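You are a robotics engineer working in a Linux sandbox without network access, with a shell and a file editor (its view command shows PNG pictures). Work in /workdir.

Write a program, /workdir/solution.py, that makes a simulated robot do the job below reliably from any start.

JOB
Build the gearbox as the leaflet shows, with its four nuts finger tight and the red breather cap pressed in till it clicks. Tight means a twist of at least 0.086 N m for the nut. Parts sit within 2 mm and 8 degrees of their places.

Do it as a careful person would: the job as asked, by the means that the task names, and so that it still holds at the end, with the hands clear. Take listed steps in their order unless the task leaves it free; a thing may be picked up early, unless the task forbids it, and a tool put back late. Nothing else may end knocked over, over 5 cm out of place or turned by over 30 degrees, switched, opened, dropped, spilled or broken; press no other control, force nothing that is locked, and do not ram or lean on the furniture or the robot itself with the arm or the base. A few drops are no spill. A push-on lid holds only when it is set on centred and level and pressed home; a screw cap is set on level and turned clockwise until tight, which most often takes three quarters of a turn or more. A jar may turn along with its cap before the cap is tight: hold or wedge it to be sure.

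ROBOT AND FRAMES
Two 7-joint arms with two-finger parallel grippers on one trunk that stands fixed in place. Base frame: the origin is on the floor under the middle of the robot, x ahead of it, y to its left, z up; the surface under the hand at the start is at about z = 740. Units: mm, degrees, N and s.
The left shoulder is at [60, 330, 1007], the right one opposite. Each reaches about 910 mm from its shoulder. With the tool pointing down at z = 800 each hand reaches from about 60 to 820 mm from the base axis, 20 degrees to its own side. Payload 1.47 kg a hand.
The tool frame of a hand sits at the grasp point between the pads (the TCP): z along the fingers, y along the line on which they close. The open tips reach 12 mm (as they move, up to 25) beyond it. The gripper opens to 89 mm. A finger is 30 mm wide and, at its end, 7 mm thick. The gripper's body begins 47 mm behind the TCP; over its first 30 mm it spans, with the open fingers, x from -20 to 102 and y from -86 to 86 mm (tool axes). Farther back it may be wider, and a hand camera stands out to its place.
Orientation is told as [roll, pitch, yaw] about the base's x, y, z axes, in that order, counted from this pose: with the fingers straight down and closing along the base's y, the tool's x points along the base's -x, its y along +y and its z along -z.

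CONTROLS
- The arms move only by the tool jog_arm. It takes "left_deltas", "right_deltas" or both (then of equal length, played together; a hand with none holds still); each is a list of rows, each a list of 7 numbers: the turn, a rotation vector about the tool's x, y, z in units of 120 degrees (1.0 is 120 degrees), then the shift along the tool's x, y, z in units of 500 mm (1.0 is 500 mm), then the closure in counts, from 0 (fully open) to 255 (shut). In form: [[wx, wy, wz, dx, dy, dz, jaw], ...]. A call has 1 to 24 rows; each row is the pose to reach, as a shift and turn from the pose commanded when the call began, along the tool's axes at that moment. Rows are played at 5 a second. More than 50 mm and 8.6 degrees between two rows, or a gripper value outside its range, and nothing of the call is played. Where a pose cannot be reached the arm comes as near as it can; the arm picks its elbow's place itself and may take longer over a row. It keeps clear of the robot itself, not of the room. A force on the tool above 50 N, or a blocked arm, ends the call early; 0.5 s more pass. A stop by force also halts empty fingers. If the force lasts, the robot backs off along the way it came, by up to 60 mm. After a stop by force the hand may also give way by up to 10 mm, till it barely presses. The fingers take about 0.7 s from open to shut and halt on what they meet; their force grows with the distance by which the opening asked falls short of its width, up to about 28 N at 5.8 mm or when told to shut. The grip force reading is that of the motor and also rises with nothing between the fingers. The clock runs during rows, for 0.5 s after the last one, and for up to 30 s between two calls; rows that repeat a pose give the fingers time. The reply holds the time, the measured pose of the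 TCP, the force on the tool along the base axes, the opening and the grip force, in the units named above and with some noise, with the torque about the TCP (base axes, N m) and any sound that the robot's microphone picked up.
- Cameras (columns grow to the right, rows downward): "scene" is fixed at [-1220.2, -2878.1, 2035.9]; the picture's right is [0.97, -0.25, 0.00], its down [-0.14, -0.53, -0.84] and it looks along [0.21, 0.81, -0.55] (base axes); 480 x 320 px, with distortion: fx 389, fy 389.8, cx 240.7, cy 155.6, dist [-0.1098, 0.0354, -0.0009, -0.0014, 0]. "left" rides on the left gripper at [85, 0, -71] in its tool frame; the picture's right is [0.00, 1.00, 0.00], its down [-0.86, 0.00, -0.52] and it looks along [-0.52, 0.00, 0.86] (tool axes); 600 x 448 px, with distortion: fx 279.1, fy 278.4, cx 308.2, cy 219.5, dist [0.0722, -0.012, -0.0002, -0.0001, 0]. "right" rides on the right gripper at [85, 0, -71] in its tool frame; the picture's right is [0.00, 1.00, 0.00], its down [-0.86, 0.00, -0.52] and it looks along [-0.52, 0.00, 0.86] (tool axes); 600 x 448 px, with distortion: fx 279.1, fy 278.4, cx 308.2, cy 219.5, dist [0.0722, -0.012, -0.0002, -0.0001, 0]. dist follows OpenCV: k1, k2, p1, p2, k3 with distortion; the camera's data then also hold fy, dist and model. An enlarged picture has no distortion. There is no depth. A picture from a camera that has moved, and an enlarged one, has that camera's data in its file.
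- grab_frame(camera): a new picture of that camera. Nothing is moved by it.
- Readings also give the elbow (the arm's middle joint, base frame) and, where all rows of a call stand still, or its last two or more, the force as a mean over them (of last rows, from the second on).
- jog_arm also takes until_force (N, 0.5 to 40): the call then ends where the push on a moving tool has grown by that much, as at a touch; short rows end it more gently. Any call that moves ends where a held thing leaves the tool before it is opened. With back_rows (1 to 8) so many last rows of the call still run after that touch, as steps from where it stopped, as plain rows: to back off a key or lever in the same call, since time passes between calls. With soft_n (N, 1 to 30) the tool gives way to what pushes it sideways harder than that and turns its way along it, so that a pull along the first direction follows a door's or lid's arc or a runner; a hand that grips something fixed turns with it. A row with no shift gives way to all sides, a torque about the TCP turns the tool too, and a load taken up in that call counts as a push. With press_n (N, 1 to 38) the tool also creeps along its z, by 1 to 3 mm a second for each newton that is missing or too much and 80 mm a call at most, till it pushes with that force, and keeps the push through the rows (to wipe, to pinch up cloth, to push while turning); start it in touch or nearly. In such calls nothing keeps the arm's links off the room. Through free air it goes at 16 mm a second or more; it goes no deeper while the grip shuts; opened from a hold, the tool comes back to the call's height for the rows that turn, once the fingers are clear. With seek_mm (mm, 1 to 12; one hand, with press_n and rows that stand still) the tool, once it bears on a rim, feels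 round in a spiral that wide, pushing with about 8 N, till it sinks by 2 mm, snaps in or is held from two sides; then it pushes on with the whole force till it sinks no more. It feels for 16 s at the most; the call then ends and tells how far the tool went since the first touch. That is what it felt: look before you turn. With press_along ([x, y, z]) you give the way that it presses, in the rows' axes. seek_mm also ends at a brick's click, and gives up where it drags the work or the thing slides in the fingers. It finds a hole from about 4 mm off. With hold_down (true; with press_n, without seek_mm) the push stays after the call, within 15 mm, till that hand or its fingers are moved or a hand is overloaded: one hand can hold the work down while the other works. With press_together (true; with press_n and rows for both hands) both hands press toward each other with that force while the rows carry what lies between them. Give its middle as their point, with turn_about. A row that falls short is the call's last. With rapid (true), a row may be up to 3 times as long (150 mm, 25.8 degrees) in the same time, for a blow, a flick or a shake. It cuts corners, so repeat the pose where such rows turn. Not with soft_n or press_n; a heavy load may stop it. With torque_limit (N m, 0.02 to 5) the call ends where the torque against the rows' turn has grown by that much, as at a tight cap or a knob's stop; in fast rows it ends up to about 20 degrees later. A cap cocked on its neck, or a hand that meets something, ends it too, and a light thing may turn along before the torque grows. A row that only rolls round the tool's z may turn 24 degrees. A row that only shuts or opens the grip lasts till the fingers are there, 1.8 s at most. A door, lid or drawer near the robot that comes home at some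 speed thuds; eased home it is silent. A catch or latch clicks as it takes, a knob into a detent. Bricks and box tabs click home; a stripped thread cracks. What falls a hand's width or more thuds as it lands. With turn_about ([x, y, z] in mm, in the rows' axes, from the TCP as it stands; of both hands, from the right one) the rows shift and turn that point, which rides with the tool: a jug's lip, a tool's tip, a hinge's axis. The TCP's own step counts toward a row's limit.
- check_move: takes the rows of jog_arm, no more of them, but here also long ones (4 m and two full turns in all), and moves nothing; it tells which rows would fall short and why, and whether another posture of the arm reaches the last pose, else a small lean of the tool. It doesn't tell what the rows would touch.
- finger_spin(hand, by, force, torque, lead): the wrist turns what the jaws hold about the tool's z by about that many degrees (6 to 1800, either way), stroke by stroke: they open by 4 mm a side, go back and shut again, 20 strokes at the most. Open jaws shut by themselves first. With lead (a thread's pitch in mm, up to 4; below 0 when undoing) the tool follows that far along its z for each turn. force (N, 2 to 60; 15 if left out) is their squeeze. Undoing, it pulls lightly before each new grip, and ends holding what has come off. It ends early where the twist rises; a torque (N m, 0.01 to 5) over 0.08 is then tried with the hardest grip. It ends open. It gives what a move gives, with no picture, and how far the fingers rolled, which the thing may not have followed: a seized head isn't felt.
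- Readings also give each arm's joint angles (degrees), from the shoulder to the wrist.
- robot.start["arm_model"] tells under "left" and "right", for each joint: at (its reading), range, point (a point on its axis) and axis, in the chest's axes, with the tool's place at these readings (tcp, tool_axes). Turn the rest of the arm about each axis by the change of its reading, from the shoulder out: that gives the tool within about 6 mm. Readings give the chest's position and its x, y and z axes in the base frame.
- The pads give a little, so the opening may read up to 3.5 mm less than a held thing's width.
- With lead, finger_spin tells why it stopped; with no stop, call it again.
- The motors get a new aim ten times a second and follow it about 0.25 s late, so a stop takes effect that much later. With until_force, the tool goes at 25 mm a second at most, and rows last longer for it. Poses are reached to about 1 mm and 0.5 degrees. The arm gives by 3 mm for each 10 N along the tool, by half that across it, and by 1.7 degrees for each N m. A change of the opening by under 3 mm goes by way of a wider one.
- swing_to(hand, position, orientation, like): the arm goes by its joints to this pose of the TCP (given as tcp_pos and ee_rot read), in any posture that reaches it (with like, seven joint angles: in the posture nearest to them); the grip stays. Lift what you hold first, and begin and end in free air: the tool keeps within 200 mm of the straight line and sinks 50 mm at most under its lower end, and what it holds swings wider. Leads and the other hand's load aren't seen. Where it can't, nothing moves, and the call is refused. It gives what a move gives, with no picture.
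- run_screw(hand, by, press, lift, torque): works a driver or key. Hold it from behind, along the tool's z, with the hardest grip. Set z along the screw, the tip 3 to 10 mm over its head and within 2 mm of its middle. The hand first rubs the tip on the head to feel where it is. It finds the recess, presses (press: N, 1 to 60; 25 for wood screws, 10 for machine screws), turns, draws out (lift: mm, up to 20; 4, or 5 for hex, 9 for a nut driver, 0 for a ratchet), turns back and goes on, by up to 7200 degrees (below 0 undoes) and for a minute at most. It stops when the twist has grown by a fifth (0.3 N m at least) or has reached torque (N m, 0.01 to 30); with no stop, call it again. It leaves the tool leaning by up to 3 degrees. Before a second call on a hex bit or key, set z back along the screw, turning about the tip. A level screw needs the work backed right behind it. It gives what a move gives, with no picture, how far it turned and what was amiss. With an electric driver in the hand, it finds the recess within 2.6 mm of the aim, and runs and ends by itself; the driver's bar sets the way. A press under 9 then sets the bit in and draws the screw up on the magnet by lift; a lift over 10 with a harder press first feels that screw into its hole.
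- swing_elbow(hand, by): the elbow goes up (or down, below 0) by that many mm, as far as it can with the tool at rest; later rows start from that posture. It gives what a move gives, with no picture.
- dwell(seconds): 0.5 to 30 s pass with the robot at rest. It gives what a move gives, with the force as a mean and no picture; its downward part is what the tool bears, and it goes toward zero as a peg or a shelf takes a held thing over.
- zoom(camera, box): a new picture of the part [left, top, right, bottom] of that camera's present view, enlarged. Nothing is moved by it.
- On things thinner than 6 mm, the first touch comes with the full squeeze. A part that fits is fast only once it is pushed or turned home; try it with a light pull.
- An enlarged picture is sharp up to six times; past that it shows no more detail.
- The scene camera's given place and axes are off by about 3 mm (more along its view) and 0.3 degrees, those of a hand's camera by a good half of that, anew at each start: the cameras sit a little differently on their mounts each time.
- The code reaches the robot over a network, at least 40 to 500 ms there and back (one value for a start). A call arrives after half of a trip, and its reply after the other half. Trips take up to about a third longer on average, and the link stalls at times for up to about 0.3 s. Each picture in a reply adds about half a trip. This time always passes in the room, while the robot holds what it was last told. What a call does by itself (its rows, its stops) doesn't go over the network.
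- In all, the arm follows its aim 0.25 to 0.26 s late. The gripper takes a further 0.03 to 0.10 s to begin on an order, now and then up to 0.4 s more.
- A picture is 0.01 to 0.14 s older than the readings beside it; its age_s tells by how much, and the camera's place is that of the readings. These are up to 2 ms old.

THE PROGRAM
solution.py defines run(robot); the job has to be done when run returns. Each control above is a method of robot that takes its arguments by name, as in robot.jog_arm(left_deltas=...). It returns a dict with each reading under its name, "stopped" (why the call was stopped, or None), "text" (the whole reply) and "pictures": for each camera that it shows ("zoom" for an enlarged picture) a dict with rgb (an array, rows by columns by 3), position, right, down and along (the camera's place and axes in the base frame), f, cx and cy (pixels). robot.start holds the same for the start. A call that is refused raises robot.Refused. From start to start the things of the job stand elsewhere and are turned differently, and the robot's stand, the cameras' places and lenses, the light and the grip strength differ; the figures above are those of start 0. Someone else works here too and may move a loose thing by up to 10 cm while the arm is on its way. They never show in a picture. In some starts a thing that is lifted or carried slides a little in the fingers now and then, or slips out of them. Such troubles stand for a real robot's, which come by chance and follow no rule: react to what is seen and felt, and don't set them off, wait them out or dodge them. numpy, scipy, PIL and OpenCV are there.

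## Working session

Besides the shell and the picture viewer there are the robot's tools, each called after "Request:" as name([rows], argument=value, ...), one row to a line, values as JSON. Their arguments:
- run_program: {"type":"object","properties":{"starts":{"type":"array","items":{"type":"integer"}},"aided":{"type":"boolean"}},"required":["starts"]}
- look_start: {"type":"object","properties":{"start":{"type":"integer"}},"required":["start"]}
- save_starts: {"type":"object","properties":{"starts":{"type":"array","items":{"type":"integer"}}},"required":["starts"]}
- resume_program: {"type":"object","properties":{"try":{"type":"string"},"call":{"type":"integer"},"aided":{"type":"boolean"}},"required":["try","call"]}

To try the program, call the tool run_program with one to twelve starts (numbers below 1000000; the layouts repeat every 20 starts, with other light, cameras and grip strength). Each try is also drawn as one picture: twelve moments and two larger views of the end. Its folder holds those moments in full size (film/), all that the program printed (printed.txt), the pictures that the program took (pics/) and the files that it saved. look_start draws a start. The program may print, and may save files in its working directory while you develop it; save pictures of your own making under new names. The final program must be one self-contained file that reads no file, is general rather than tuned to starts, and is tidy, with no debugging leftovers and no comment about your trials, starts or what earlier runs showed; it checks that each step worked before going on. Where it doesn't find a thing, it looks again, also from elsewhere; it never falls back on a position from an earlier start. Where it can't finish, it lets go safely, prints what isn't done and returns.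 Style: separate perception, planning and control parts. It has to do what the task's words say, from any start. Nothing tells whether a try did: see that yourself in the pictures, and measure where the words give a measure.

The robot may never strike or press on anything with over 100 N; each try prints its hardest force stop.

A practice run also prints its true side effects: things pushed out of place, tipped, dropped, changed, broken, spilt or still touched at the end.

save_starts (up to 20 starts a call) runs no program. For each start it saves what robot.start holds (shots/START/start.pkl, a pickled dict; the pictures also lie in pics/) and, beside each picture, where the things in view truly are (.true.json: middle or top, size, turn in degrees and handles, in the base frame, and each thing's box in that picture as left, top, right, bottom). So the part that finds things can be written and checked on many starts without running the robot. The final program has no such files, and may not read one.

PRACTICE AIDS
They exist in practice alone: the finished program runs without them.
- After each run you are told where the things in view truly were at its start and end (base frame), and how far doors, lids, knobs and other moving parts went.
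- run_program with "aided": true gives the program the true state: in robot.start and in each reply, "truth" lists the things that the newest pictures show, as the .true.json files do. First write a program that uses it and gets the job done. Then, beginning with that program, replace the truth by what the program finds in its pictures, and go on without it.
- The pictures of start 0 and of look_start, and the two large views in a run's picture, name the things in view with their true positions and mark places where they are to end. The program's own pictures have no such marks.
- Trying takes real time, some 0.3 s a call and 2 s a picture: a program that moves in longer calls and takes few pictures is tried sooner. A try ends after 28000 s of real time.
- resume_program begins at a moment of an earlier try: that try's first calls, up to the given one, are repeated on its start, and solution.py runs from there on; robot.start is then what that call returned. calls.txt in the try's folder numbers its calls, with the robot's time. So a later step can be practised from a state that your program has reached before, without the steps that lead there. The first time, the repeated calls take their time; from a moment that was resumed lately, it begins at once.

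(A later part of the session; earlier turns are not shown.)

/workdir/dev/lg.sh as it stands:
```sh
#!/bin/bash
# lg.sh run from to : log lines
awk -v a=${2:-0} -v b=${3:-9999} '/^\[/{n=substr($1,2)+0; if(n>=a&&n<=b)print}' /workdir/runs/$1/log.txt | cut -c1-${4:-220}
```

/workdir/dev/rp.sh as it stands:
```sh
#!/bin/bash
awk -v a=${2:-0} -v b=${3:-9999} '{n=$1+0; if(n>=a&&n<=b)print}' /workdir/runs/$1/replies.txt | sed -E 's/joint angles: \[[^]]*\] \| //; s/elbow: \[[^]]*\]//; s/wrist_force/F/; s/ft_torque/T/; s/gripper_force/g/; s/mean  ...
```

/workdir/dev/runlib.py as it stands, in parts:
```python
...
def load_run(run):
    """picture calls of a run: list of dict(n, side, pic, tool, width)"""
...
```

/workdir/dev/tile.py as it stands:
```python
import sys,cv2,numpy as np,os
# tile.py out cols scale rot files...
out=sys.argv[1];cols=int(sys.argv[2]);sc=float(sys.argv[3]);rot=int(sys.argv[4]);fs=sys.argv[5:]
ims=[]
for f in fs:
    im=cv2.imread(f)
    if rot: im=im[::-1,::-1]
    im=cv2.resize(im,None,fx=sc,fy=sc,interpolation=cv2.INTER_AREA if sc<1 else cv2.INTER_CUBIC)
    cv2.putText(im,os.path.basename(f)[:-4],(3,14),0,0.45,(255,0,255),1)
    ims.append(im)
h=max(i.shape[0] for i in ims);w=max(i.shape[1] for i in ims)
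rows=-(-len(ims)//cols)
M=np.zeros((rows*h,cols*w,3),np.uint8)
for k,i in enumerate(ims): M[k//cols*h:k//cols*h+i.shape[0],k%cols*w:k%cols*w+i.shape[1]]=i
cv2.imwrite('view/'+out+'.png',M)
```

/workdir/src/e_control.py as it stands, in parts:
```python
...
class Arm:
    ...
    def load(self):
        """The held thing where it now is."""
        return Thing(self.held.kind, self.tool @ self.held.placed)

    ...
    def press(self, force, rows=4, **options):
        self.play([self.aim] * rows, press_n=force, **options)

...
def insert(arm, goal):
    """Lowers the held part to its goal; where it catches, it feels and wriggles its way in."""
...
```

```bash
cd /workdir && grep -E "stroke|tighten|press " runs/009_start28/log.txt | cut -c1-230 | head -60; grep -E "\] press [0-9]" runs/009_start*/log.txt | cut -c1-330
```

```text
[128 266s] press bearing [ 0.48  1.08 -0.63  0.2   0.    0.05] [-0.6 -1.8  2.7] False
[146 306s] press bearing [-0.26  0.32 -0.63  0.1   0.    0.03] [-0.1 -1.1  2.3] False
[164 343s] press bearing [ 0.05 -0.24 -0.63  0.    0.   -0.02] [-1.  -0.6  3.1] False
[310 685s] press bearing [ 0.5  -0.43 -0.23  0.1   0.2   0.09] [-1.2  0.3  2.7] False
[328 721s] press bearing [ 0.58 -0.18 -0.13  0.1   0.2   0.11] [-1.3  0.4  3.4] False
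[346 757s] press bearing [ 0.28  0.75 -0.23 -0.1   0.1   0.19] [-2.2 -0.4  5.3] False
[363 795s] stroke 0.0 120.0 [-0.15  0.23 -0.2  -0.2   0.12  0.05] [-1.2  2.  -0.3] -0.01 12.6 None
[365 800s] stroke 120.0 120.0 [ 0.15  0.23  0.82 -0.1  -0.08  0.05] [-0.1  0.5  1. ] -0.01 12.6 None
[367 805s] stroke 240.0 120.0 [ 0.35  0.43 -0.26 -0.2  -0.08  0.25] [-0.1  0.9  2.9] 0.0 13.1 None
[369 810s] stroke 360.0 120.0 [-0.15  0.43  0.25 -0.2  -0.08 -0.05] [-1.5 -3.4  1.3] 0.04 12.6 None
[371 816s] stroke 480.0 120.0 [ 0.35  0.43  0.67 -0.2  -0.28 -0.05] [1.9 0.2 2.6] -0.02 12.6 None
[373 821s] stroke 600.0 120.0 [ 0.15  0.43  0.19 -0.1  -0.18  0.05] [0.1 1.9 1.1] -0.03 12.6 None
[375 826s] stroke 720.0 120.0 [-0.05  0.13  0.3   0.1   0.12 -0.05] [-1.5  1.1  1.3] -0.05 12.7 None
[377 831s] stroke 840.0 120.0 [-0.75  0.53  0.12 -0.2   0.12 -0.35] [-2.8  0.3  0.1] 0.02 12.7 None
[379 836s] stroke 960.0 120.0 [-0.45  0.23  0.14 -0.1   0.02 -0.25] [-3.6  2.4  2.5] 0.04 12.7 None
[381 841s] stroke 1080.0 120.0 [-0.45  0.43  0.85 -0.1   0.02  0.05] [-0.8 -0.6  3.2] 0.03 12.9 None
[383 846s] stroke 1200.0 120.0 [ 0.15  0.23  0.37 -0.1   0.12 -0.15] [0.6 2.2 3.4] 0.06 12.8 None
[385 852s] stroke 1320.0 120.0 [-0.05  0.53  0.29 -0.2  -0.08 -0.25] [ 0.8 -0.5  1. ] 0.01 12.8 None
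[387 857s] stroke 1440.0 120.0 [-0.25  0.43  0.2  -0.1   0.02  0.05] [-0.4  2.2  0.9] -0.03 12.9 None
[389 862s] stroke 1560.0 120.0 [ 0.15  0.53  0.32  0.   -0.18 -0.15] [0.6 1.2 2.7] -0.0 12.9 None
[391 866s] stroke 1680.0 120.0 [ 0.75  0.33  0.54 -0.1   0.12  0.05] [-0.4  0.3  1.8] 0.01 12.9 None
[393 873s] stroke 1800.0 120.0 [-0.75  0.43  1.05 -0.2   0.02  0.05] [-1.4  1.   3.2] -0.01 12.9 None
[395 880s] stroke 1920.0 120.0 [-0.15  0.33  0.37  0.   -0.18  0.15] [-1.8  2.2  2. ] -0.03 12.9 None
[397 886s] stroke 2040.0 120.0 [ 1.35  0.13  0.09 -0.2  -0.28  0.05] [ 2.7  1.2 -0.5] 0.02 12.9 None
[399 891s] stroke 2160.0 15.05 [-0.14 -0.2   0.64 -0.2  -0.18 -0.  ] [ 2.   0.9 -0.2] -0.09 13.2 stopped in row 4 (left hand): the torque grew by the amount asked; the commanded pose is now the measured one
[400 892s]    tighten 19.05 [-0.1  -0.34  0.65 -0.1  -0.28  0.5 ] [-0.5  0.   1.2] [-0.01 -0.08  0.08] 0.08 13.2
[401 893s]    tighten 23.05 [ 0.35 -0.53  0.67  0.   -0.28  0.8 ] [-2.9  1.7  1.6] [0.01 0.05 0.1 ] 0.08 13.2
[402 894s]    tighten 27.05 [-0.01 -0.26  0.58 -0.1  -0.08  0.6 ] [-0.1 -2.9  0. ] [-0.07  0.    0.18] 0.18 13.7
[420 934s] stroke 0.0 120.0 [ 0.47 -0.23 -0.09 -0.31  0.24 -0.1 ] [ 1.3 -1.3  0. ] -0.03 12.8 None
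[422 938s] stroke 120.0 120.0 [ 0.67 -0.53  1.03 -0.31 -0.06 -0.3 ] [2.5 0.8 1.5] -0.06 12.7 None
[424 943s] stroke 240.0 120.0 [-0.23 -0.03  0.14 -0.21 -0.16 -0.1 ] [-0.4  0.  -0.6] -0.03 13.0 None
[426 948s] stroke 360.0 120.0 [ 0.87 -0.23  1.06 -0.41  0.04 -0.6 ] [ 0.8 -1.9  3.7] 0.05 12.8 None
[428 953s] stroke 480.0 120.0 [ 1.47 -0.63  0.08 -0.41  0.14 -0.5 ] [ 2.7 -1.5 -0.4] -0.02 12.9 None
[430 958s] stroke 600.0 120.0 [ 1.37 -0.33  0.39 -0.31  0.14 -0.3 ] [ 0.5 -2.7  3.3] 0.01 12.8 None
[432 963s] stroke 720.0 120.0 [ 0.97 -0.53  0.61 -0.21  0.24 -0.3 ] [ 2.9  0.2 -0.6] -0.02 12.9 None
[434 968s] stroke 840.0 120.0 [ 1.37 -0.73 -0.27 -0.31  0.14 -0.4 ] [ 2.7 -0.7  0.6] -0.01 12.9 None
[436 973s] stroke 960.0 120.0 [ 1.47 -0.53 -0.36 -0.11 -0.06 -0.4 ] [ 1.5 -2.5 -1. ] 0.01 12.7 None
[438 978s] stroke 1080.0 120.0 [ 1.97 -0.93 -0.54 -0.51  0.14 -0.4 ] [3.7 0.4 0.1] -0.03 12.6 None
[440 983s] stroke 1200.0 120.0 [ 1.27 -0.83 -0.22 -0.41  0.04 -0.4 ] [3.4 0.6 0.3] -0.01 12.7 None
[442 988s] stroke 1320.0 120.0 [ 1.67 -0.63 -0.61 -0.21  0.24 -0.3 ] [5.  1.  0.5] 0.01 12.9 None
[444 994s] stroke 1440.0 120.0 [ 1.67 -0.63 -0.59 -0.41  0.04 -0.4 ] [ 4.   0.2 -0.6] -0.01 12.9 None
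[446 999s] stroke 1560.0 120.0 [ 0.67 -0.43 -0.97 -0.11 -0.06 -0.6 ] [ 2.8 -2.8 -1.5] 0.02 12.9 None
[448 1004s] stroke 1680.0 120.0 [ 0.97 -0.23 -0.56 -0.01  0.04 -0.5 ] [ 3.8 -0.1  0.4] 0.03 12.9 None
[450 1011s] stroke 1800.0 120.0 [ 0.97 -0.43 -0.74 -0.11  0.34 -0.3 ] [3.6 0.1 0.4] 0.04 12.9 None
[452 1018s] stroke 1920.0 120.0 [-0.03  0.07  0.28 -0.01  0.14 -0.2 ] [-1.2 -3.2  0. ] -0.0 12.8 None
[454 1025s] stroke 2040.0 120.0 [ 0.17  0.17  0.29 -0.01 -0.06 -0.3 ] [-1.  -3.2  0.7] 0.07 12.6 None
[456 1029s] stroke 2160.0 11.8 [-0.38  1.38  0.23 -0.21  0.04 -0.1 ] [-2.1 -0.1  0.3] -0.05 12.9 stopped in row 3 (right hand): the torque grew by the amount asked; the commanded pose is now the measured one
[457 1031s]    tighten 15.8 [-0.41  1.19  0.15 -0.11  0.04  0.4 ] [-0.5 -0.4  2.5] [-0.01  0.01  0.04] 0.04 13.4
[458 1032s]    tighten 19.8 [-0.14  1.16  0.06 -0.11  0.04  0.6 ] [-0.4 -0.6  2.5] [-0.03 -0.08  0.16] 0.16 13.4
[459 1033s]    tighten 23.8 [-0.06  1.35  0.08 -0.11 -0.06  0.5 ] [-2.2 -2.3  3.9] [-0.09  0.    0.25] 0.26 13.7
[475 1066s] stroke 0.0 120.0 [-0.05  0.03 -0.2   0.04  0.04  0.08] [ 1.1  1.1 -0.3] 0.02 12.8 None
[477 1071s] stroke 120.0 120.0 [-0.05 -0.27  0.32  0.04  0.04 -0.32] [ 0.7 -1.5  0.6] -0.01 12.8 None
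[479 1076s] stroke 240.0 120.0 [ 0.15 -0.07  0.14 -0.06  0.04 -0.22] [ 0.2  0.4 -0.7] 0.0 12.8 None
[481 1081s] stroke 360.0 120.0 [ 0.15  0.03 -0.65 -0.06  0.04 -0.12] [ 0.1 -0.2 -0.4] 0.0 12.8 None
[483 1086s] stroke 480.0 120.0 [ 0.15 -0.17  0.07 -0.16 -0.06 -0.12] [-1.  -2.1  0.7] -0.01 12.8 None
[485 1091s] stroke 600.0 120.0 [-0.05 -0.17  0.49  0.14 -0.06 -0.22] [-0.4 -2.5 -0.7] -0.01 12.8 None
[487 1096s] stroke 720.0 120.0 [ 0.05 -0.17  0.3  -0.06 -0.06 -0.12] [ 0.  -1.9  0.4] -0.03 12.8 None
[489 1101s] stroke 840.0 120.0 [ 0.25 -0.27 -0.18 -0.16  0.04 -0.02] [ 1.   0.9 -0.1] 0.0 12.8 None
[491 1107s] stroke 960.0 120.0 [ 0.35  0.33  0.74 -0.16 -0.06 -0.32] [-1.5 -3.7  2.8] 0.02 12.9 None
[493 1113s] stroke 1080.0 120.0 [-0.15 -0.47 -0.35 -0.06 -0.16  0.08] [ 2.5 -3.2 -0.4] -0.01 12.8 None
runs/009_start20/log.txt:[708 1543s] press 10 [-2.3  -2.92 -0.94] [-4.4  3.2 10.4] ['chest position: [-0.2, 0.2, 1007.0]', 'chest axes: [[1.0, 0.0, 0.0003], [0.0, 1.0, -0.0001], [-0.0003, 0.0001, 1.0]]']
runs/009_start20/log.txt:[709 1545s] press 18 [-2.16 -2.95 -1.14] [-6.6  3.5 18.2] ['chest position: [-0.4, 0.2, 1007.0]', 'chest axes: [[1.0, 0.0, 0.0005], [0.0, 1.0, -0.0001], [-0.0005, 0.0001, 1.0]]']
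runs/009_start20/log.txt:[710 1548s] press 26 [-1.47 -2.89 -4.26] [-11.6   8.3  27.8] ['chest position: [-0.6, 0.1, 1007.0]', 'chest axes: [[1.0, 0.0, 0.0008], [0.0, 1.0, -0.0002], [-0.0008, 0.0002, 1.0]]']
runs/009_start28/log.txt:[587 1344s] press 10 [ 0.48  0.01 -3.71] [-2.5 -2.6 10.2] ['chest axes: [[1.0, 0.0, 0.0002], [0.0, 1.0, 0.0], [-0.0002, 0.0, 1.0]]', 'heard: snap']
runs/009_start28/log.txt:[588 1347s] press 18 [ 0.63  0.07 -3.81] [-6.7 -5.7 17.2] ['chest position: [-0.4, -0.1, 1007.1]', 'chest axes: [[1.0, 0.0, 0.0005], [0.0, 1.0, 0.0001], [-0.0005, -0.0001, 1.0]]']
runs/009_start28/log.txt:[589 1349s] press 26 [ 1.51  1.15 -7.12] [-8.9 -5.9 24.9] ['chest position: [-0.7, -0.1, 1007.1]', 'chest axes: [[1.0, 0.0, 0.0006], [0.0, 1.0, 0.0001], [-0.0006, -0.0001, 1.0]]']
runs/009_start31/log.txt:[629 1344s] press 10 [-2.55 -2.83 -0.55] [-3.7  4.5  9.6] ['chest axes: [[1.0, 0.0, 0.0002], [0.0, 1.0, -0.0001], [-0.0002, 0.0001, 1.0]]', 'heard: snap']
runs/009_start31/log.txt:[630 1347s] press 18 [-2.45 -2.83 -0.65] [-6.8  8.7 17.6] ['chest position: [-0.5, 0.2, 1006.9]', 'chest axes: [[1.0, 0.0, 0.0005], [0.0, 1.0, -0.0003], [-0.0005, 0.0003, 1.0]]']
runs/009_start31/log.txt:[631 1349s] press 26 [-2.6  -3.1  -3.96] [-9.2 10.8 25.3] ['chest position: [-0.7, 0.3, 1007.0]', 'chest axes: [[1.0, 0.0, 0.0006], [0.0, 1.0, -0.0004], [-0.0006, 0.0004, 1.0]]']
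```

```bash
cd /workdir && for s in 20 21 25 28 29 31 35; do echo "== $s"; grep -E "heard" runs/009_start$s/replies.txt | sed -E 's/(^[0-9]+ [a-z_]+ \{[^}]*\}).*(heard:.*)/\1 \2/' | cut -c1-150; done; dev/lg.sh 009_start20 695 720; dev/lg.sh 009_start31 615 640
```

```text
== 20
706 jog_arm {'left_deltas': (4, 255), 'press_n': 8, 'seek_mm': 3} heard: snap | stopped in row 4 (left hand): it sank and bears again, or is held from
== 21
198 jog_arm {'left_deltas': (21, 255), 'until_force': 4} heard: thud | stopped in row 9 (left hand): the held thing left the tool; the commanded pose 
== 25
== 28
587 jog_arm {'right_deltas': (8, 255), 'press_n': 10} heard: snap
== 29
163 jog_arm {'left_deltas': (14, 255)} heard: thud | stopped in row 7 (left hand): the held thing left the tool; the commanded pose is now the measure
== 31
629 jog_arm {'left_deltas': (8, 255), 'press_n': 10} heard: snap
== 35
286 jog_arm {'left_deltas': (15, 255)} heard: thud | stopped in row 10 (left hand): the held thing left the tool; the commanded pose is now the measur
[695 1514s] gripped breather cap 15.5 28.2 [ 0.86  0.68 -0.04  0.1  -0.    0.07]
[696 1517s] move left [400.64   0.52 889.11  -0.     0.    88.73] miss [ 0.46 -0.22  0.79  0.    0.1  -0.03]
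[696 1517s] carry [580.22  38.02 833.9    0.1    0.    50.21] 53.34
[697 1520s] move left [580.22  38.02 889.1    0.1    0.    50.21] miss [-0.12 -0.22  0.6   0.2  -0.2   0.19]
[698 1520s] track cover [0.32 0.1  0.22] 0.9
[698 1520s]    studs [-0.   -0.03 -0.03] 1.0
[700 1523s]    held [-0.38  0.15  0.01  0.01  0.13 -0.  ] 0.62 [ 2.95 -0.18 -3.22  0.14  2.18  0.33] 0.75
[701 1526s] move left [581.95  40.15 842.79   0.24  -2.18  50.75] miss [-0.15 -0.45  0.01 -0.14  0.18 -0.35]
[702 1527s] insert [-0.05 -0.45  5.71 -0.14  0.18 -0.35] [0.2 0.  0.5] True
[703 1528s] insert [ 1.25 -0.85  6.11 -0.14  0.18 -0.35] [-0.5  0.6  1.1] True
[705 1534s] insert [ 2.55 -1.75  5.91 -0.44 -0.12 -0.45] [-0.8 -0.2  1.4] True
[707 1541s] insert [-2.45 -2.35 -0.89 -0.54  0.78 -0.65] [ 0.6 -0.7 -0.3] False
[708 1543s] press 10 [-2.3  -2.92 -0.94] [-4.4  3.2 10.4] ['chest position: [-0.2, 0.2, 1007.0]', 'chest axes: [[1.0, 0.0, 0.0003], [0.0, 1.0, -0.0001], [-0.0003, 0.0001, 1.0]]']
[709 1545s] press 18 [-2.16 -2.95 -1.14] [-6.6  3.5 18.2] ['chest position: [-0.4, 0.2, 1007.0]', 'chest axes: [[1.0, 0.0, 0.0005], [0.0, 1.0, -0.0001], [-0.0005, 0.0001, 1.0]]']
[710 1548s] press 26 [-1.47 -2.89 -4.26] [-11.6   8.3  27.8] ['chest position: [-0.6, 0.1, 1007.0]', 'chest axes: [[1.0, 0.0, 0.0008], [0.0, 1.0, -0.0002], [-0.0008, 0.0002, 1.0]]']
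[712 1552s] move left [580.4   37.7  877.69  -0.4   -1.7   50.1 ] miss [  0.2    0.2  -15.79   0.1    0.    -0.1 ]
[713 1552s] verify breather cap [ 0.01  0.02 -0.08  0.08 -0.12 -1.96] fit 0.71
[714 1555s] move left [480.   37.9 980.    0.    0.   50. ] miss [-1.3  0.1  0.3 -0.2 -0.1 -0.1]
[616 1315s] gripped breather cap 15.7 28.3 [-0.16  0.17 -0.24 -0.   -0.2   0.29]
[617 1318s] move left [615.36 244.23 888.82   0.     0.   130.31] miss [ 0.24  1.17  0.68 -0.1  -0.2   0.29]
[617 1318s] carry [ 480.01 -116.41  833.6     0.     -0.2    49.62] 57.36
[618 1321s] move left [ 480.01 -116.41  888.8     0.     -0.2    49.62] miss [ 0.09  0.51 -0.7  -0.   -0.3   0.08]
[619 1321s] track cover [-0.5   0.33  0.26] 0.92
[619 1321s]    studs [-0.18  0.14  0.01] 0.97
[621 1324s]    held [-0.35  0.23  0.   -0.02  0.06  0.01] 0.63 [ 2.96  0.6  -3.11 -0.15  1.75 -0.33] 0.76
[622 1327s] move left [ 481.61 -114.4   842.58   -0.14   -1.95   49.55] miss [ 0.79  0.9  -0.78 -0.06  0.05 -0.15]
[623 1328s] insert [ 1.09  0.3   6.42 -0.06  0.05 -0.15] [0.3 0.  0.3] True
[624 1330s] insert [ 1.29 -0.2   6.02 -0.06  0.05 -0.15] [-0.9  0.4  1.6] True
[626 1336s] insert [ 3.09 -2.2   6.12 -0.56 -0.15 -0.15] [-1.4  2.9 12.1] False
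[628 1342s] insert [-2.61 -2.1   0.62 -1.26  0.65 -0.15] [-0.8  1.3  4.4] False
[629 1344s] press 10 [-2.55 -2.83 -0.55] [-3.7  4.5  9.6] ['chest axes: [[1.0, 0.0, 0.0002], [0.0, 1.0, -0.0001], [-0.0002, 0.0001, 1.0]]', 'heard: snap']
[630 1347s] press 18 [-2.45 -2.83 -0.65] [-6.8  8.7 17.6] ['chest position: [-0.5, 0.2, 1006.9]', 'chest axes: [[1.0, 0.0, 0.0005], [0.0, 1.0, -0.0003], [-0.0005, 0.0003, 1.0]]']
[631 1349s] press 26 [-2.6  -3.1  -3.96] [-9.2 10.8 25.3] ['chest position: [-0.7, 0.3, 1007.0]', 'chest axes: [[1.0, 0.0, 0.0006], [0.0, 1.0, -0.0004], [-0.0006, 0.0004, 1.0]]']
[633 1352s] move left [ 478.8  -116.9   877.82   -1.1    -1.4    49.4 ] miss [  1.2    1.2  -15.22  -0.5    0.1    0.  ]
[634 1352s] verify breather cap [-0.05 -0.04 -0.16 -0.15 -0.32 -1.64] fit 0.71
[635 1355s] move left [ 480.  -115.7  980.     0.     0.    49.4] miss [-0.3 -1.2 -0.1  0.2 -0.1 -0.1]
```

```bash
cd /workdir && dev/rp.sh 009_start20 111 111; dev/rp.sh 009_start25 127 128; dev/rp.sh 009_start29 163 163; dev/rp.sh 009_start31 291 291; dev/rp.sh 009_start35 178 178; dev/rp.sh 009_start35 286 286; dev/lg.sh 009_start21 155 200
```

```text
111 jog_arm {'right': (16, 255)} clock: 232.0 p: [557.2, -98.4, 879.6] r: [-0.2, 0.1, -103.3] F: [-1.2, 2.5, -2.0] T: [-0.27, -0.1, 0.02] width: 0.2 g: 20.9  right joints allow a turn about the tool's z of: [230.0, -160.0] stopped in row 12 (right hand): the held thing left the tool; the commanded pose is now the measured one
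127 jog_arm {'left': (1, 255)} clock: 277.2 p: [376.8, 292.1, 799.7] r: [0.0, -0.1, 132.5] F: [-0.8, -1.0, 0.5] mF: [-0.01, -0.3, 0.36] T: [-0.01, -0.01, 0.01] width: 11.2 g: 26.5  left joints allow a turn about the tool's z of: [130.0, -260.0]
128 jog_arm {'left': (10, 255)} clock: 279.9 p: [376.8, 292.3, 911.7] r: [-0.1, -0.1, 132.5] F: [-0.2, -0.4, -0.1] mF: [-0.01, 0.24, 0.15] T: [0.01, 0.0, -0.03] width: 0.1 g: 21.8  left joints allow a turn about the tool's z of: [130.0, -270.0] stopped in row 10 (left hand): the held thing left the tool; the commanded pose is now the measured one
163 jog_arm {'left': (14, 255)} clock: 338.7 p: [386.0, 133.9, 910.9] r: [0.2, 0.0, 96.5] F: [-0.7, -1.6, 0.1] T: [0.16, -0.04, 0.01] width: 0.1 g: 21.4  left joints allow a turn about the tool's z of: [110.0, -280.0] heard: thud stopped in row 7 (left hand): the held thing left the tool; the commanded pose is now the measured one
291 jog_arm {'right': (10, 255)} clock: 610.5 p: [482.1, -373.9, 879.8] r: [0.2, 0.2, -91.4] F: [0.5, -0.1, 0.1] mF: [-0.24, 0.69, 0.29] T: [0.02, -0.03, -0.05] width: 0.0 g: 22.7  right joints allow a turn about the tool's z of: [270.0, -80.0] stopped in row 10 (right hand): the held thing left the tool; the commanded pose is now the measured one
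178 jog_arm {'right': (10, 255)} clock: 389.8 p: [626.8, -383.3, 874.9] r: [0.1, -0.1, -84.2] F: [-0.5, -1.2, 0.8] T: [0.05, -0.02, 0.0] width: 0.0 g: 17.5  right joints allow a turn about the tool's z of: [310.0, -110.0] stopped in row 8 (right hand): the held thing left the tool; the commanded pose is now the measured one
286 jog_arm {'left': (15, 255)} clock: 630.3 p: [657.0, 181.9, 916.3] r: [0.0, -0.1, -149.9] F: [0.1, 2.0, -0.2] T: [-0.03, -0.01, 0.03] width: 0.1 g: 17.5  left joints allow a turn about the tool's z of: [250.0, -130.0] heard: thud stopped in row 10 (left hand): the held thing left the tool; the commanded pose is now the measured one
[155 329s] inspect long shaft [443.33 378.62 745.  ] 22.1 moved [-0.62  0.68] fit 0.59 0.89
[155 329s] plan long shaft left [443.33 378.62 804.06   0.     0.   142.1 ] 4.98 direct
[156 332s] move left [443.33 378.62 877.07   0.     0.   142.1 ] miss [-0.23  0.08 -0.57  0.1  -0.    0.2 ]
[158 338s] gripped long shaft 11.9 27.6 [-0.13 -0.72 -0.26  0.1  -0.    0.2 ]
[159 340s] move left [443.33 378.62 910.71   0.     0.   142.1 ] miss [ 0.47 -0.92 -0.01  0.1  -0.    0.2 ]
[159 340s] carry [550.08  13.92 805.4    0.1   -0.    90.14] 3.38
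[160 344s] move left [550.08  13.92 910.7    0.1   -0.    90.14] miss [-0.68  0.68 -0.5  -0.2  -0.1   0.16]
[161 344s] track gear case [ 0.11 -0.13 -0.03] 0.66
[163 349s]    held [ 1.15 -0.08  0.   -0.04  0.19  0.62] 0.67 [ 0.74 -0.07  0.76 -0.07 -1.33  0.7 ] 0.66
[164 352s] move left [550.06  14.88 819.41   0.06  -0.19  90.73] miss [-0.66 -0.28  0.39 -0.06  0.09 -0.43]
[165 354s] insert [-0.26 -0.88  2.1  -0.06  0.09 -0.43] [0.4 0.6 0.3] True
[166 355s] insert [-0.06 -1.08  2.1  -0.06  0.09 -0.43] [-1.5  1.3  3.4] False
[168 361s] insert [ 0.44 -1.48  1.9  -0.06  0.29 -0.63] [-1.2  0.1  7.5] False
[170 379s] insert [-0.86 -2.68  1.7  -0.26 -0.11 -0.63] [0.7 1.6 7.4] False
[171 382s] move left [549.1   12.4  910.75  -0.3   -0.2   89.5 ] miss [-0.2   0.2  -3.25  0.3   0.1   0.8 ]
[171 382s] carry [550.06  14.88 805.4    0.06  -0.19  90.73] 3.24
[172 383s] move left [550.06  14.88 910.71   0.06  -0.19  90.73] miss [-0.46  0.52 -0.81 -0.06  0.09  0.07]
[173 383s] track gear case [-0.35 -1.88 -0.05] 0.65
[175 388s]    held [ 0.78 -0.02  0.   -0.13  0.47 -1.24] 0.67 [-0.38 -0.03  1.67 -0.15  0.06 -1.28] 0.68
[176 391s] move left [549.63  13.62 819.42  -0.06  -0.66  89.45] miss [-0.43  0.08 -0.12 -0.04  0.06 -0.15]
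[177 393s] insert [-0.13 -0.72  3.18 -0.14  0.26 -0.15] [ 0.5 -0.3 -0.1] True
[178 395s] insert [ 0.17 -1.02  3.08 -0.04  0.06 -0.15] [-1.8  1.4  6.8] False
[180 401s] insert [ 0.47 -1.72  2.88 -0.34 -0.04 -0.25] [-3.   0.7  9.1] False
[182 419s] insert [-0.53 -2.72  2.38 -0.64  0.36 -0.15] [ 0.1  0.4 10.9] False
[183 422s] move left [549.    11.   910.78  -0.9   -0.3   88.3 ] miss [-0.4  -0.1  -3.78  0.5   0.    1.  ]
[183 422s] carry [549.63  13.62 805.42  -0.06  -0.66  89.45] 3.19
[184 423s] move left [549.63  13.62 910.72  -0.06  -0.66  89.45] miss [-0.63 -0.02 -0.22  0.26 -0.14 -0.15]
[185 423s] track gear case [ 0.04 -1.45 -0.38] 0.66
[187 428s]    held [ 0.57  0.03  0.   -0.03  0.42 -0.58] 0.64 [-1.04 -0.01  2.04  0.02 -0.26 -0.29] 0.72
[188 431s] move left [549.48  12.6  819.43  -0.08  -1.08  88.49] miss [ 0.02  0.6  -0.53  0.28  0.28  0.31]
[189 433s] insert [-0.38  0.4  11.47  0.28  0.28  0.31] [-0.3 -0.2 -0.2] True
[190 435s] insert [ 0.02 -1.2   3.67  0.08  0.18  0.21] [-0.8 -2.3  5.6] False
[192 441s] insert [-0.08 -1.    3.57 -0.22  0.28  0.21] [-1.8  0.6 11.6] False
[194 459s] insert [ 0.32 -2.7   2.37  0.38 -0.42 -0.09] [-3.2  3.7 11.8] False
[195 462s] move left [550.1   10.4  910.82   0.2   -1.7   87.9 ] miss [-0.8  -0.8  -2.92  0.    0.5   0.5 ]
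[195 462s] SETBACK long shaft the long shaft would not go in
[196 463s] move left [549.3    9.6  910.76   0.2   -1.2   88.4 ] miss [-0.1   0.1  -0.26  0.    0.    0.  ]
[196 463s] carry [379.91   1.74 798.73  -0.08  -1.08  88.91] 2.02
[197 466s] move left [379.91   1.74 910.73  -0.08  -1.08  88.91] miss [ 1.29  0.76  0.37  0.08 -0.12  0.09]
```

```bash
cd /workdir
python3 - <<'EOF'
import re,collections,numpy as np
np.set_printoptions(suppress=True,precision=2,linewidth=200)
num=lambda s:[float(x) for x in re.findall(r'-?\d+\.?\d*',s)]
H=collections.defaultdict(list);I=collections.defaultdict(list);V=collections.defaultdict(list);T=collections.defaultdict(list);G=collections.defaultdict(list)
for s in (20,21,25,28,29,31,35):
    kind=None;ins=[]
    for l in open(f'runs/009_start{s}/log.txt'):
        l=l.split('] ',1)[-1].strip()
        m=re.match(r'gripped ([a-z ]+) ([\d.]+)',l)
        if m: kind=m[1];ins=[];G[kind].append(float(m[2]))
        if l.startswith('held'):H[kind].append(num(l))
        if l.startswith('insert'):ins.append(num(l)[2])
        m=re.match(r'verify (.*?) \[(.*)',l)
        if m:V[m[1]].append(num(m[2]));I[m[1]].append(ins)
        m=re.match(r'track (.*?) \[(.*)',l)
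        if m:T[kind+'/'+m[1]].append(num(m[2]))
for k,v in H.items():
    v=np.array(v);print(k,len(v),'x',v[:,0].mean().round(2),v[:,0].std().round(2),'y',v[:,1].std().round(2),'fit',v[:,6].min(),v[:,6].mean().round(2),'| moved x,z,t',v[:,[7,9,11]].mean(0),v[:,[7,9,11]].std(0),v[:,13].mean().round(2),'grip',np.median(G[k]))
for k,v in V.items():
    v=np.array(v);print(k,'z',v[:,2],'fit',v[:,6],'ins',I[k])
for k,v in T.items():
    v=np.array(v);print(k,np.abs(v[:,:3]).max(0),v[:,3].min(),v[:,3].mean().round(2))
EOF
```

```text
ball bearing 33 x 0.17 0.3 y 0.13 fit 0.86 0.9 | moved x,z,t [ 0.1   0.09 -0.01] [0.29 0.2  0.15] 0.9 grip 29.7
pinion shaft 6 x -0.07 0.47 y 0.24 fit 0.65 0.69 | moved x,z,t [-0.43 -0.44 -1.8 ] [0.88 0.32 1.6 ] 0.73 grip 11.5
short shaft 6 x 0.02 0.24 y 0.17 fit 0.67 0.7 | moved x,z,t [ 0.53 -0.59 -0.33] [0.2  0.31 0.09] 0.71 grip 12.05
long shaft 7 x 0.34 0.48 y 0.14 fit 0.53 0.67 | moved x,z,t [ 0.12  0.17 -1.03] [0.6  1.21 0.63] 0.7 grip 12.05
large gear 10 x 0.14 0.31 y 0.13 fit 0.81 0.85 | moved x,z,t [ 0.25 -0.14  0.4 ] [0.47 0.53 0.18] 0.85 grip 22.0
small gear 5 x 0.17 0.17 y 0.1 fit 0.68 0.74 | moved x,z,t [-1.41  1.68  0.19] [0.65 0.83 0.48] 0.84 grip 22.0
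cover 5 x 0.2 0.22 y 0.2 fit 0.69 0.76 | moved x,z,t [-0.15  0.48 -0.53] [0.44 0.32 0.77] 0.79 grip 38.1
nut 14 x 0.06 0.37 y 0.13 fit 0.83 0.89 | moved x,z,t [-0.53  0.66 -0.53] [0.63 0.72 0.48] 0.92 grip 13.0
breather cap 4 x -0.13 0.24 y 0.13 fit 0.61 0.62 | moved x,z,t [ 1.49 -1.68  1.63] [1.52 1.6  1.05] 0.73 grip 15.85
lower input bearing z [ 0.09 -1.16 -1.39 -0.81 -1.03 -1.14  0.49] fit [0.96 0.96 0.98 0.98 0.96 0.99 0.98] ins [[-0.62], [-0.69], [0.2], [-0.41], [-0.6], [-0.4], [-0.42]]
lower middle bearing z [-0.92  0.25 -0.75 -0.38 -1.42 -0.87 -0.  ] fit [0.97 0.97 0.99 0.99 0.97 0.96 0.98] ins [[-0.72], [-1.01], [0.6], [0.11], [0.3], [0.48], [0.2]]
lower output bearing z [-1.4  -1.08 -0.91 -0.99 -0.36 -0.46 -0.58] fit [0.96 0.97 1.   0.99 0.97 0.97 0.97] ins [[0.49], [-0.02], [-0.22], [0.21], [0.41], [-0.4], [-0.42]]
pinion shaft z [-0.36  0.2   1.42  0.37  0.69  0.42] fit [0.88 0.89 0.86 0.9  0.91 0.9 ] ins [[9.08, 1.08], [0.29], [0.39], [0.19], [0.39], [-0.68]]
short shaft z [1.02 1.13 0.91 0.87 0.69 0.32] fit [0.84 0.76 0.84 0.81 0.74 0.82] ins [[0.3], [0.5], [0.2], [-0.0], [0.21], [0.69]]
long shaft z [1.78 1.41 0.99 1.3 ] fit [0.8  0.86 0.83 0.77] ins [[0.3], [0.41], [0.22], [1.36, 1.26]]
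middle large gear z [0.69 0.49 0.47 1.16] fit [0.84 0.9  0.82 0.83] ins [[0.51], [0.33], [0.22], [0.32]]
small gear z [ 0.75  0.59 -0.05 -0.08] fit [0.77 0.79 0.82 0.83] ins [[0.3], [0.5], [0.3], [-0.87]]
output large gear z [0.83 0.3  0.52 0.89] fit [0.91 0.94 0.92 0.84] ins [[1.21], [0.81], [0.59], [18.58, 1.18]]
cover z [-0.04 -0.1   0.04  0.47] fit [0.81 0.81 0.86 0.7 ] ins [[0.01], [0.34], [-0.0], [0.41]]
upper input bearing z [ 0.51  0.49 -0.42  0.36] fit [0.9  0.9  0.95 0.91] ins [[-0.52], [-0.49], [0.97], [0.99]]
upper middle bearing z [-0.71  0.18 -0.48  0.61] fit [0.94 0.92 0.94 0.96] ins [[0.2], [0.31], [-0.8], [-0.72]]
upper output bearing z [ 0.31  0.64 -0.01  1.05] fit [0.92 0.91 0.91 0.91] ins [[-0.11], [-0.39], [-0.7], [0.59]]
nut 1 z [-1.09  0.02  0.61 -0.44] fit [0.87 0.82 0.88 0.87] ins [[0.09], [0.09], [-0.19], [0.09]]
nut 2 z [ 1.51 -0.45 -0.22] fit [0.88 0.86 0.89] ins [[-0.61], [-0.0], [-0.21]]
nut 3 z [ 0.58 -0.14 -0.73] fit [0.91 0.91 0.89] ins [[0.08], [-0.32], [-0.48]]
nut 4 z [ 0.21  0.78 -0.5 ] fit [0.91 0.89 0.93] ins [[-0.21], [-0.2], [-0.31]]
breather cap z [-0.08 -0.38 -0.16] fit [0.71 0.68 0.71] ins [[5.71, 6.11, 5.91, -0.89], [-0.61], [6.42, 6.02, 6.12, 0.62]]
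ball bearing/gear case [0.37 0.55 0.17] 0.5 0.68
pinion shaft/gear case [0.49 0.29 0.28] 0.73 0.8
short shaft/gear case [0.17 0.69 0.29] 0.76 0.83
long shaft/gear case [0.35 1.88 0.38] 0.6 0.67
large gear/gear case [0.28 0.5  0.14] 0.56 0.61
small gear/gear case [0.42 0.02 0.12] 0.65 0.71
ball bearing/cover [0.89 1.38 0.29] 0.59 0.66
nut/cover [1.01 0.93 0.48] 0.61 0.74
breather cap/cover [0.51 0.53 0.26] 0.79 0.87
```

```bash
cd /workdir && python3 - <<'EOF'
import pickle,numpy as np
d=pickle.load(open('shots/0/start.pkl','rb'))
import pprint
pprint.pprint(d['arm_model'],width=200,compact=True)
EOF
ls runs/009_start25 | head -50; cat runs/009_start25/printed.txt | tail -5; ls runs/009_start25/pics | grep -c png
```

```text
{'left': {'at': [38.55, -17.6, -15.22, 126.48, -4.83, 70.6, -154.39],
          'axis': [[0.0, 0.0, -1.0], [0.6232, 0.782, 0.0], [0.2364, -0.1884, -0.9532], [0.4057, 0.9106, -0.0794], [-0.8505, 0.4079, 0.3322], [0.4324, 0.9017, 0.0], [0.0, 0.0, 1.0]],
          'point': [[60.0, 330.0, 0.0], [60.0, 330.0, 0.0], [-9.3, 385.2, 279.3], [37.1, 365.9, 294.6], [354.3, 221.0, 253.7], [354.3, 221.0, 253.7], [422.8, 188.1, 156.7]],
          'range': [[-175.0, 175.0], [-116.0, 118.0], [-175.0, 175.0], [-3.0, 181.0], [-175.0, 175.0], [-95.0, 178.0], [-175.0, 175.0]],
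          'slides': [False, False, False, False, False, False, False],
          'tcp': [422.8, 188.1, 6.9],
          'tool_axes': [[-1.0, 0.0002, 0.0], [0.0002, 1.0, 0.0], [0.0, 0.0, -1.0]]},
 'right': {'at': [81.63, -32.44, -45.86, 115.54, -22.65, 88.46, -138.73],
           'axis': [[0.0, 0.0, 1.0], [-0.9893, 0.1456, 0.0], [-0.0781, -0.5307, 0.8439], [-0.6008, 0.7006, 0.385], [0.7515, 0.6592, -0.0268], [-0.6594, 0.7518, 0.0], [0.0001, 0.0, -1.0]],
           'point': [[60.0, -330.0, 0.0], [60.0, -330.0, 0.0], [37.1, -485.5, 247.3], [78.9, -460.5, 266.9], [357.4, -255.9, 329.2], [357.4, -255.9, 329.2], [414.5, -205.7, 232.2]],
           'range': [[-175.0, 175.0], [-116.0, 118.0], [-175.0, 175.0], [-3.0, 181.0], [-175.0, 175.0], [-95.0, 178.0], [-175.0, 175.0]],
           'slides': [False, False, False, False, False, False, False],
           'tcp': [414.5, -205.7, 82.4],
           'tool_axes': [[-1.0, 0.0002, -0.0001], [0.0002, 1.0, 0.0], [0.0001, 0.0, -1.0]]}}
calls.txt
film
film.png
log.txt
pics
printed.txt
replies.txt
s052_inspect_nut.jpg
s054_inspect_smallgear.jpg
s055_inspect_nut.jpg
s057_inspect_nut.jpg
s061_inspect_pinionshaft.jpg
s063_inspect_nut.jpg
s068_inspect_ballbearing.jpg
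s074_track_gearcase.jpg
s076_hold_ballbearing.jpg
s084_verify_ballbearing.jpg
s086_inspect_ballbearing.jpg
s092_track_gearcase.jpg
s094_hold_ballbearing.jpg
s102_verify_ballbearing.jpg
s106_inspect_ballbearing.jpg
s112_track_gearcase.jpg
s114_hold_ballbearing.jpg
s122_verify_ballbearing.jpg
s124_inspect_pinionshaft.jpg
s157_inspect_nut.jpg
s159_inspect_smallgear.jpg
s160_inspect_nut.jpg
s162_inspect_nut.jpg
s166_inspect_nut.jpg
s167_inspect_smallgear.jpg
s169_inspect_nut.jpg
s198_inspect_nut.jpg
s200_inspect_smallgear.jpg
s201_inspect_nut.jpg
s203_inspect_nut.jpg
s207_inspect_nut.jpg
s208_inspect_smallgear.jpg
s210_inspect_nut.jpg
s239_inspect_nut.jpg
s241_inspect_smallgear.jpg
s242_inspect_nut.jpg
s244_inspect_nut.jpg
s248_inspect_nut.jpg
s249_inspect_smallgear.jpg
s251_inspect_nut.jpg
snaps.pkl
solution.py
state_102.pkl
pinion shaft: the pinion shaft slipped out of the fingers
pinion shaft: no pinion shaft is in sight
pinion shaft: no pinion shaft is in sight
gave up at pinion shaft
93
```

```bash
cd /workdir && python3 - <<'EOF'
import sys; sys.path.insert(0,'dev')
from runlib import *
for run,lo,hi in (('009_start25',128,156),('009_start29',163,192),('009_start35',286,316)):
    print(run,[(c['n'],c['side'][0],os.path.basename(c['file'])[:-5]) for c in load_run(run) if lo<c['n']<hi and c['wide']])
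EOF
python3 dev/tile.py out 3 0.6 0 runs/009_start25/s167_inspect_smallgear.jpg runs/009_start25/s169_inspect_nut.jpg runs/009_start29/s205_inspect_longshaft.jpg runs/009_start28/s58*_hold_breathercap.jpg runs/009_start28/s59*_verify_breathercap.jpg runs/009_start28/s57*_track_cover.jpg; python3 -c "
import cv2;print(cv2.imread('/workdir/view/out.png').shape)"
```

```text
009_start25 [(134, 'l', '164_left'), (136, 'l', '166_left'), (138, 'l', '168_left'), (140, 'l', '170_left'), (142, 'l', '173_left'), (147, 'r', '178_right'), (149, 'r', '180_right'), (151, 'r', '182_right'), (153, 'r', '185_right'), (155, 'r', '187_right')]
009_start29 [(169, 'l', '203_left'), (171, 'l', '205_left'), (173, 'l', '207_left'), (175, 'l', '209_left'), (177, 'l', '212_left'), (182, 'r', '217_right'), (184, 'r', '219_right'), (186, 'r', '221_right'), (188, 'r', '223_right'), (190, 'r', '226_right')]
009_start35 [(292, 'l', '337_left'), (294, 'l', '339_left'), (296, 'l', '341_left'), (298, 'l', '343_left'), (300, 'l', '346_left'), (305, 'r', '351_right'), (307, 'r', '353_right'), (309, 'r', '355_right'), (311, 'r', '357_right'), (313, 'r', '359_right')][ WARN:0@0.016] global loadsave.cpp:275 findDecoder imread_('runs/009_start28/s57*_track_cover.jpg'): can't open/read file: check file path/integrity
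Traceback (most recent call last):
  File "/workdir/dev/tile.py", line 8, in <module>
    im=cv2.resize(im,None,fx=sc,fy=sc,interpolation=cv2.INTER_AREA if sc<1 else cv2.INTER_CUBIC)
cv2.error: OpenCV(4.12.0) /io/opencv/modules/imgproc/src/resize.cpp:4208: error: (-215:Assertion failed) !ssize.empty() in function 'resize'

[ WARN:0@0.005] global loadsave.cpp:275 findDecoder imread_('/workdir/view/out.png'): can't open/read file: check file path/integrity
Traceback (most recent call last):
  File "<string>", line 2, in <module>
    import cv2;print(cv2.imread('/workdir/view/out.png').shape)
                     ^^^^^^^^^^^^^^^^^^^^^^^^^^^^^^^^^^^^^^^^^
AttributeError: 'NoneType' object has no attribute 'shape'
```

View /workdir/view/out.png

```text
The path /workdir/view/out.png does not exist. Please provide a valid path.
```

```bash
cd /workdir && python3 dev/tile.py out 3 0.6 0 runs/009_start25/s167_inspect_smallgear.jpg runs/009_start25/pics/164_left.png runs/009_start29/s205_inspect_longshaft.jpg runs/009_start28/s*_hold_breathercap.jpg runs/009_start28/s*_verify_breathercap.jpg runs/009_start20/s698_track_cover.jpg; python3 -c "
import cv2;print(cv2.imread('/workdir/view/out.png').shape)"
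```

```text
(538, 1080, 3)
```

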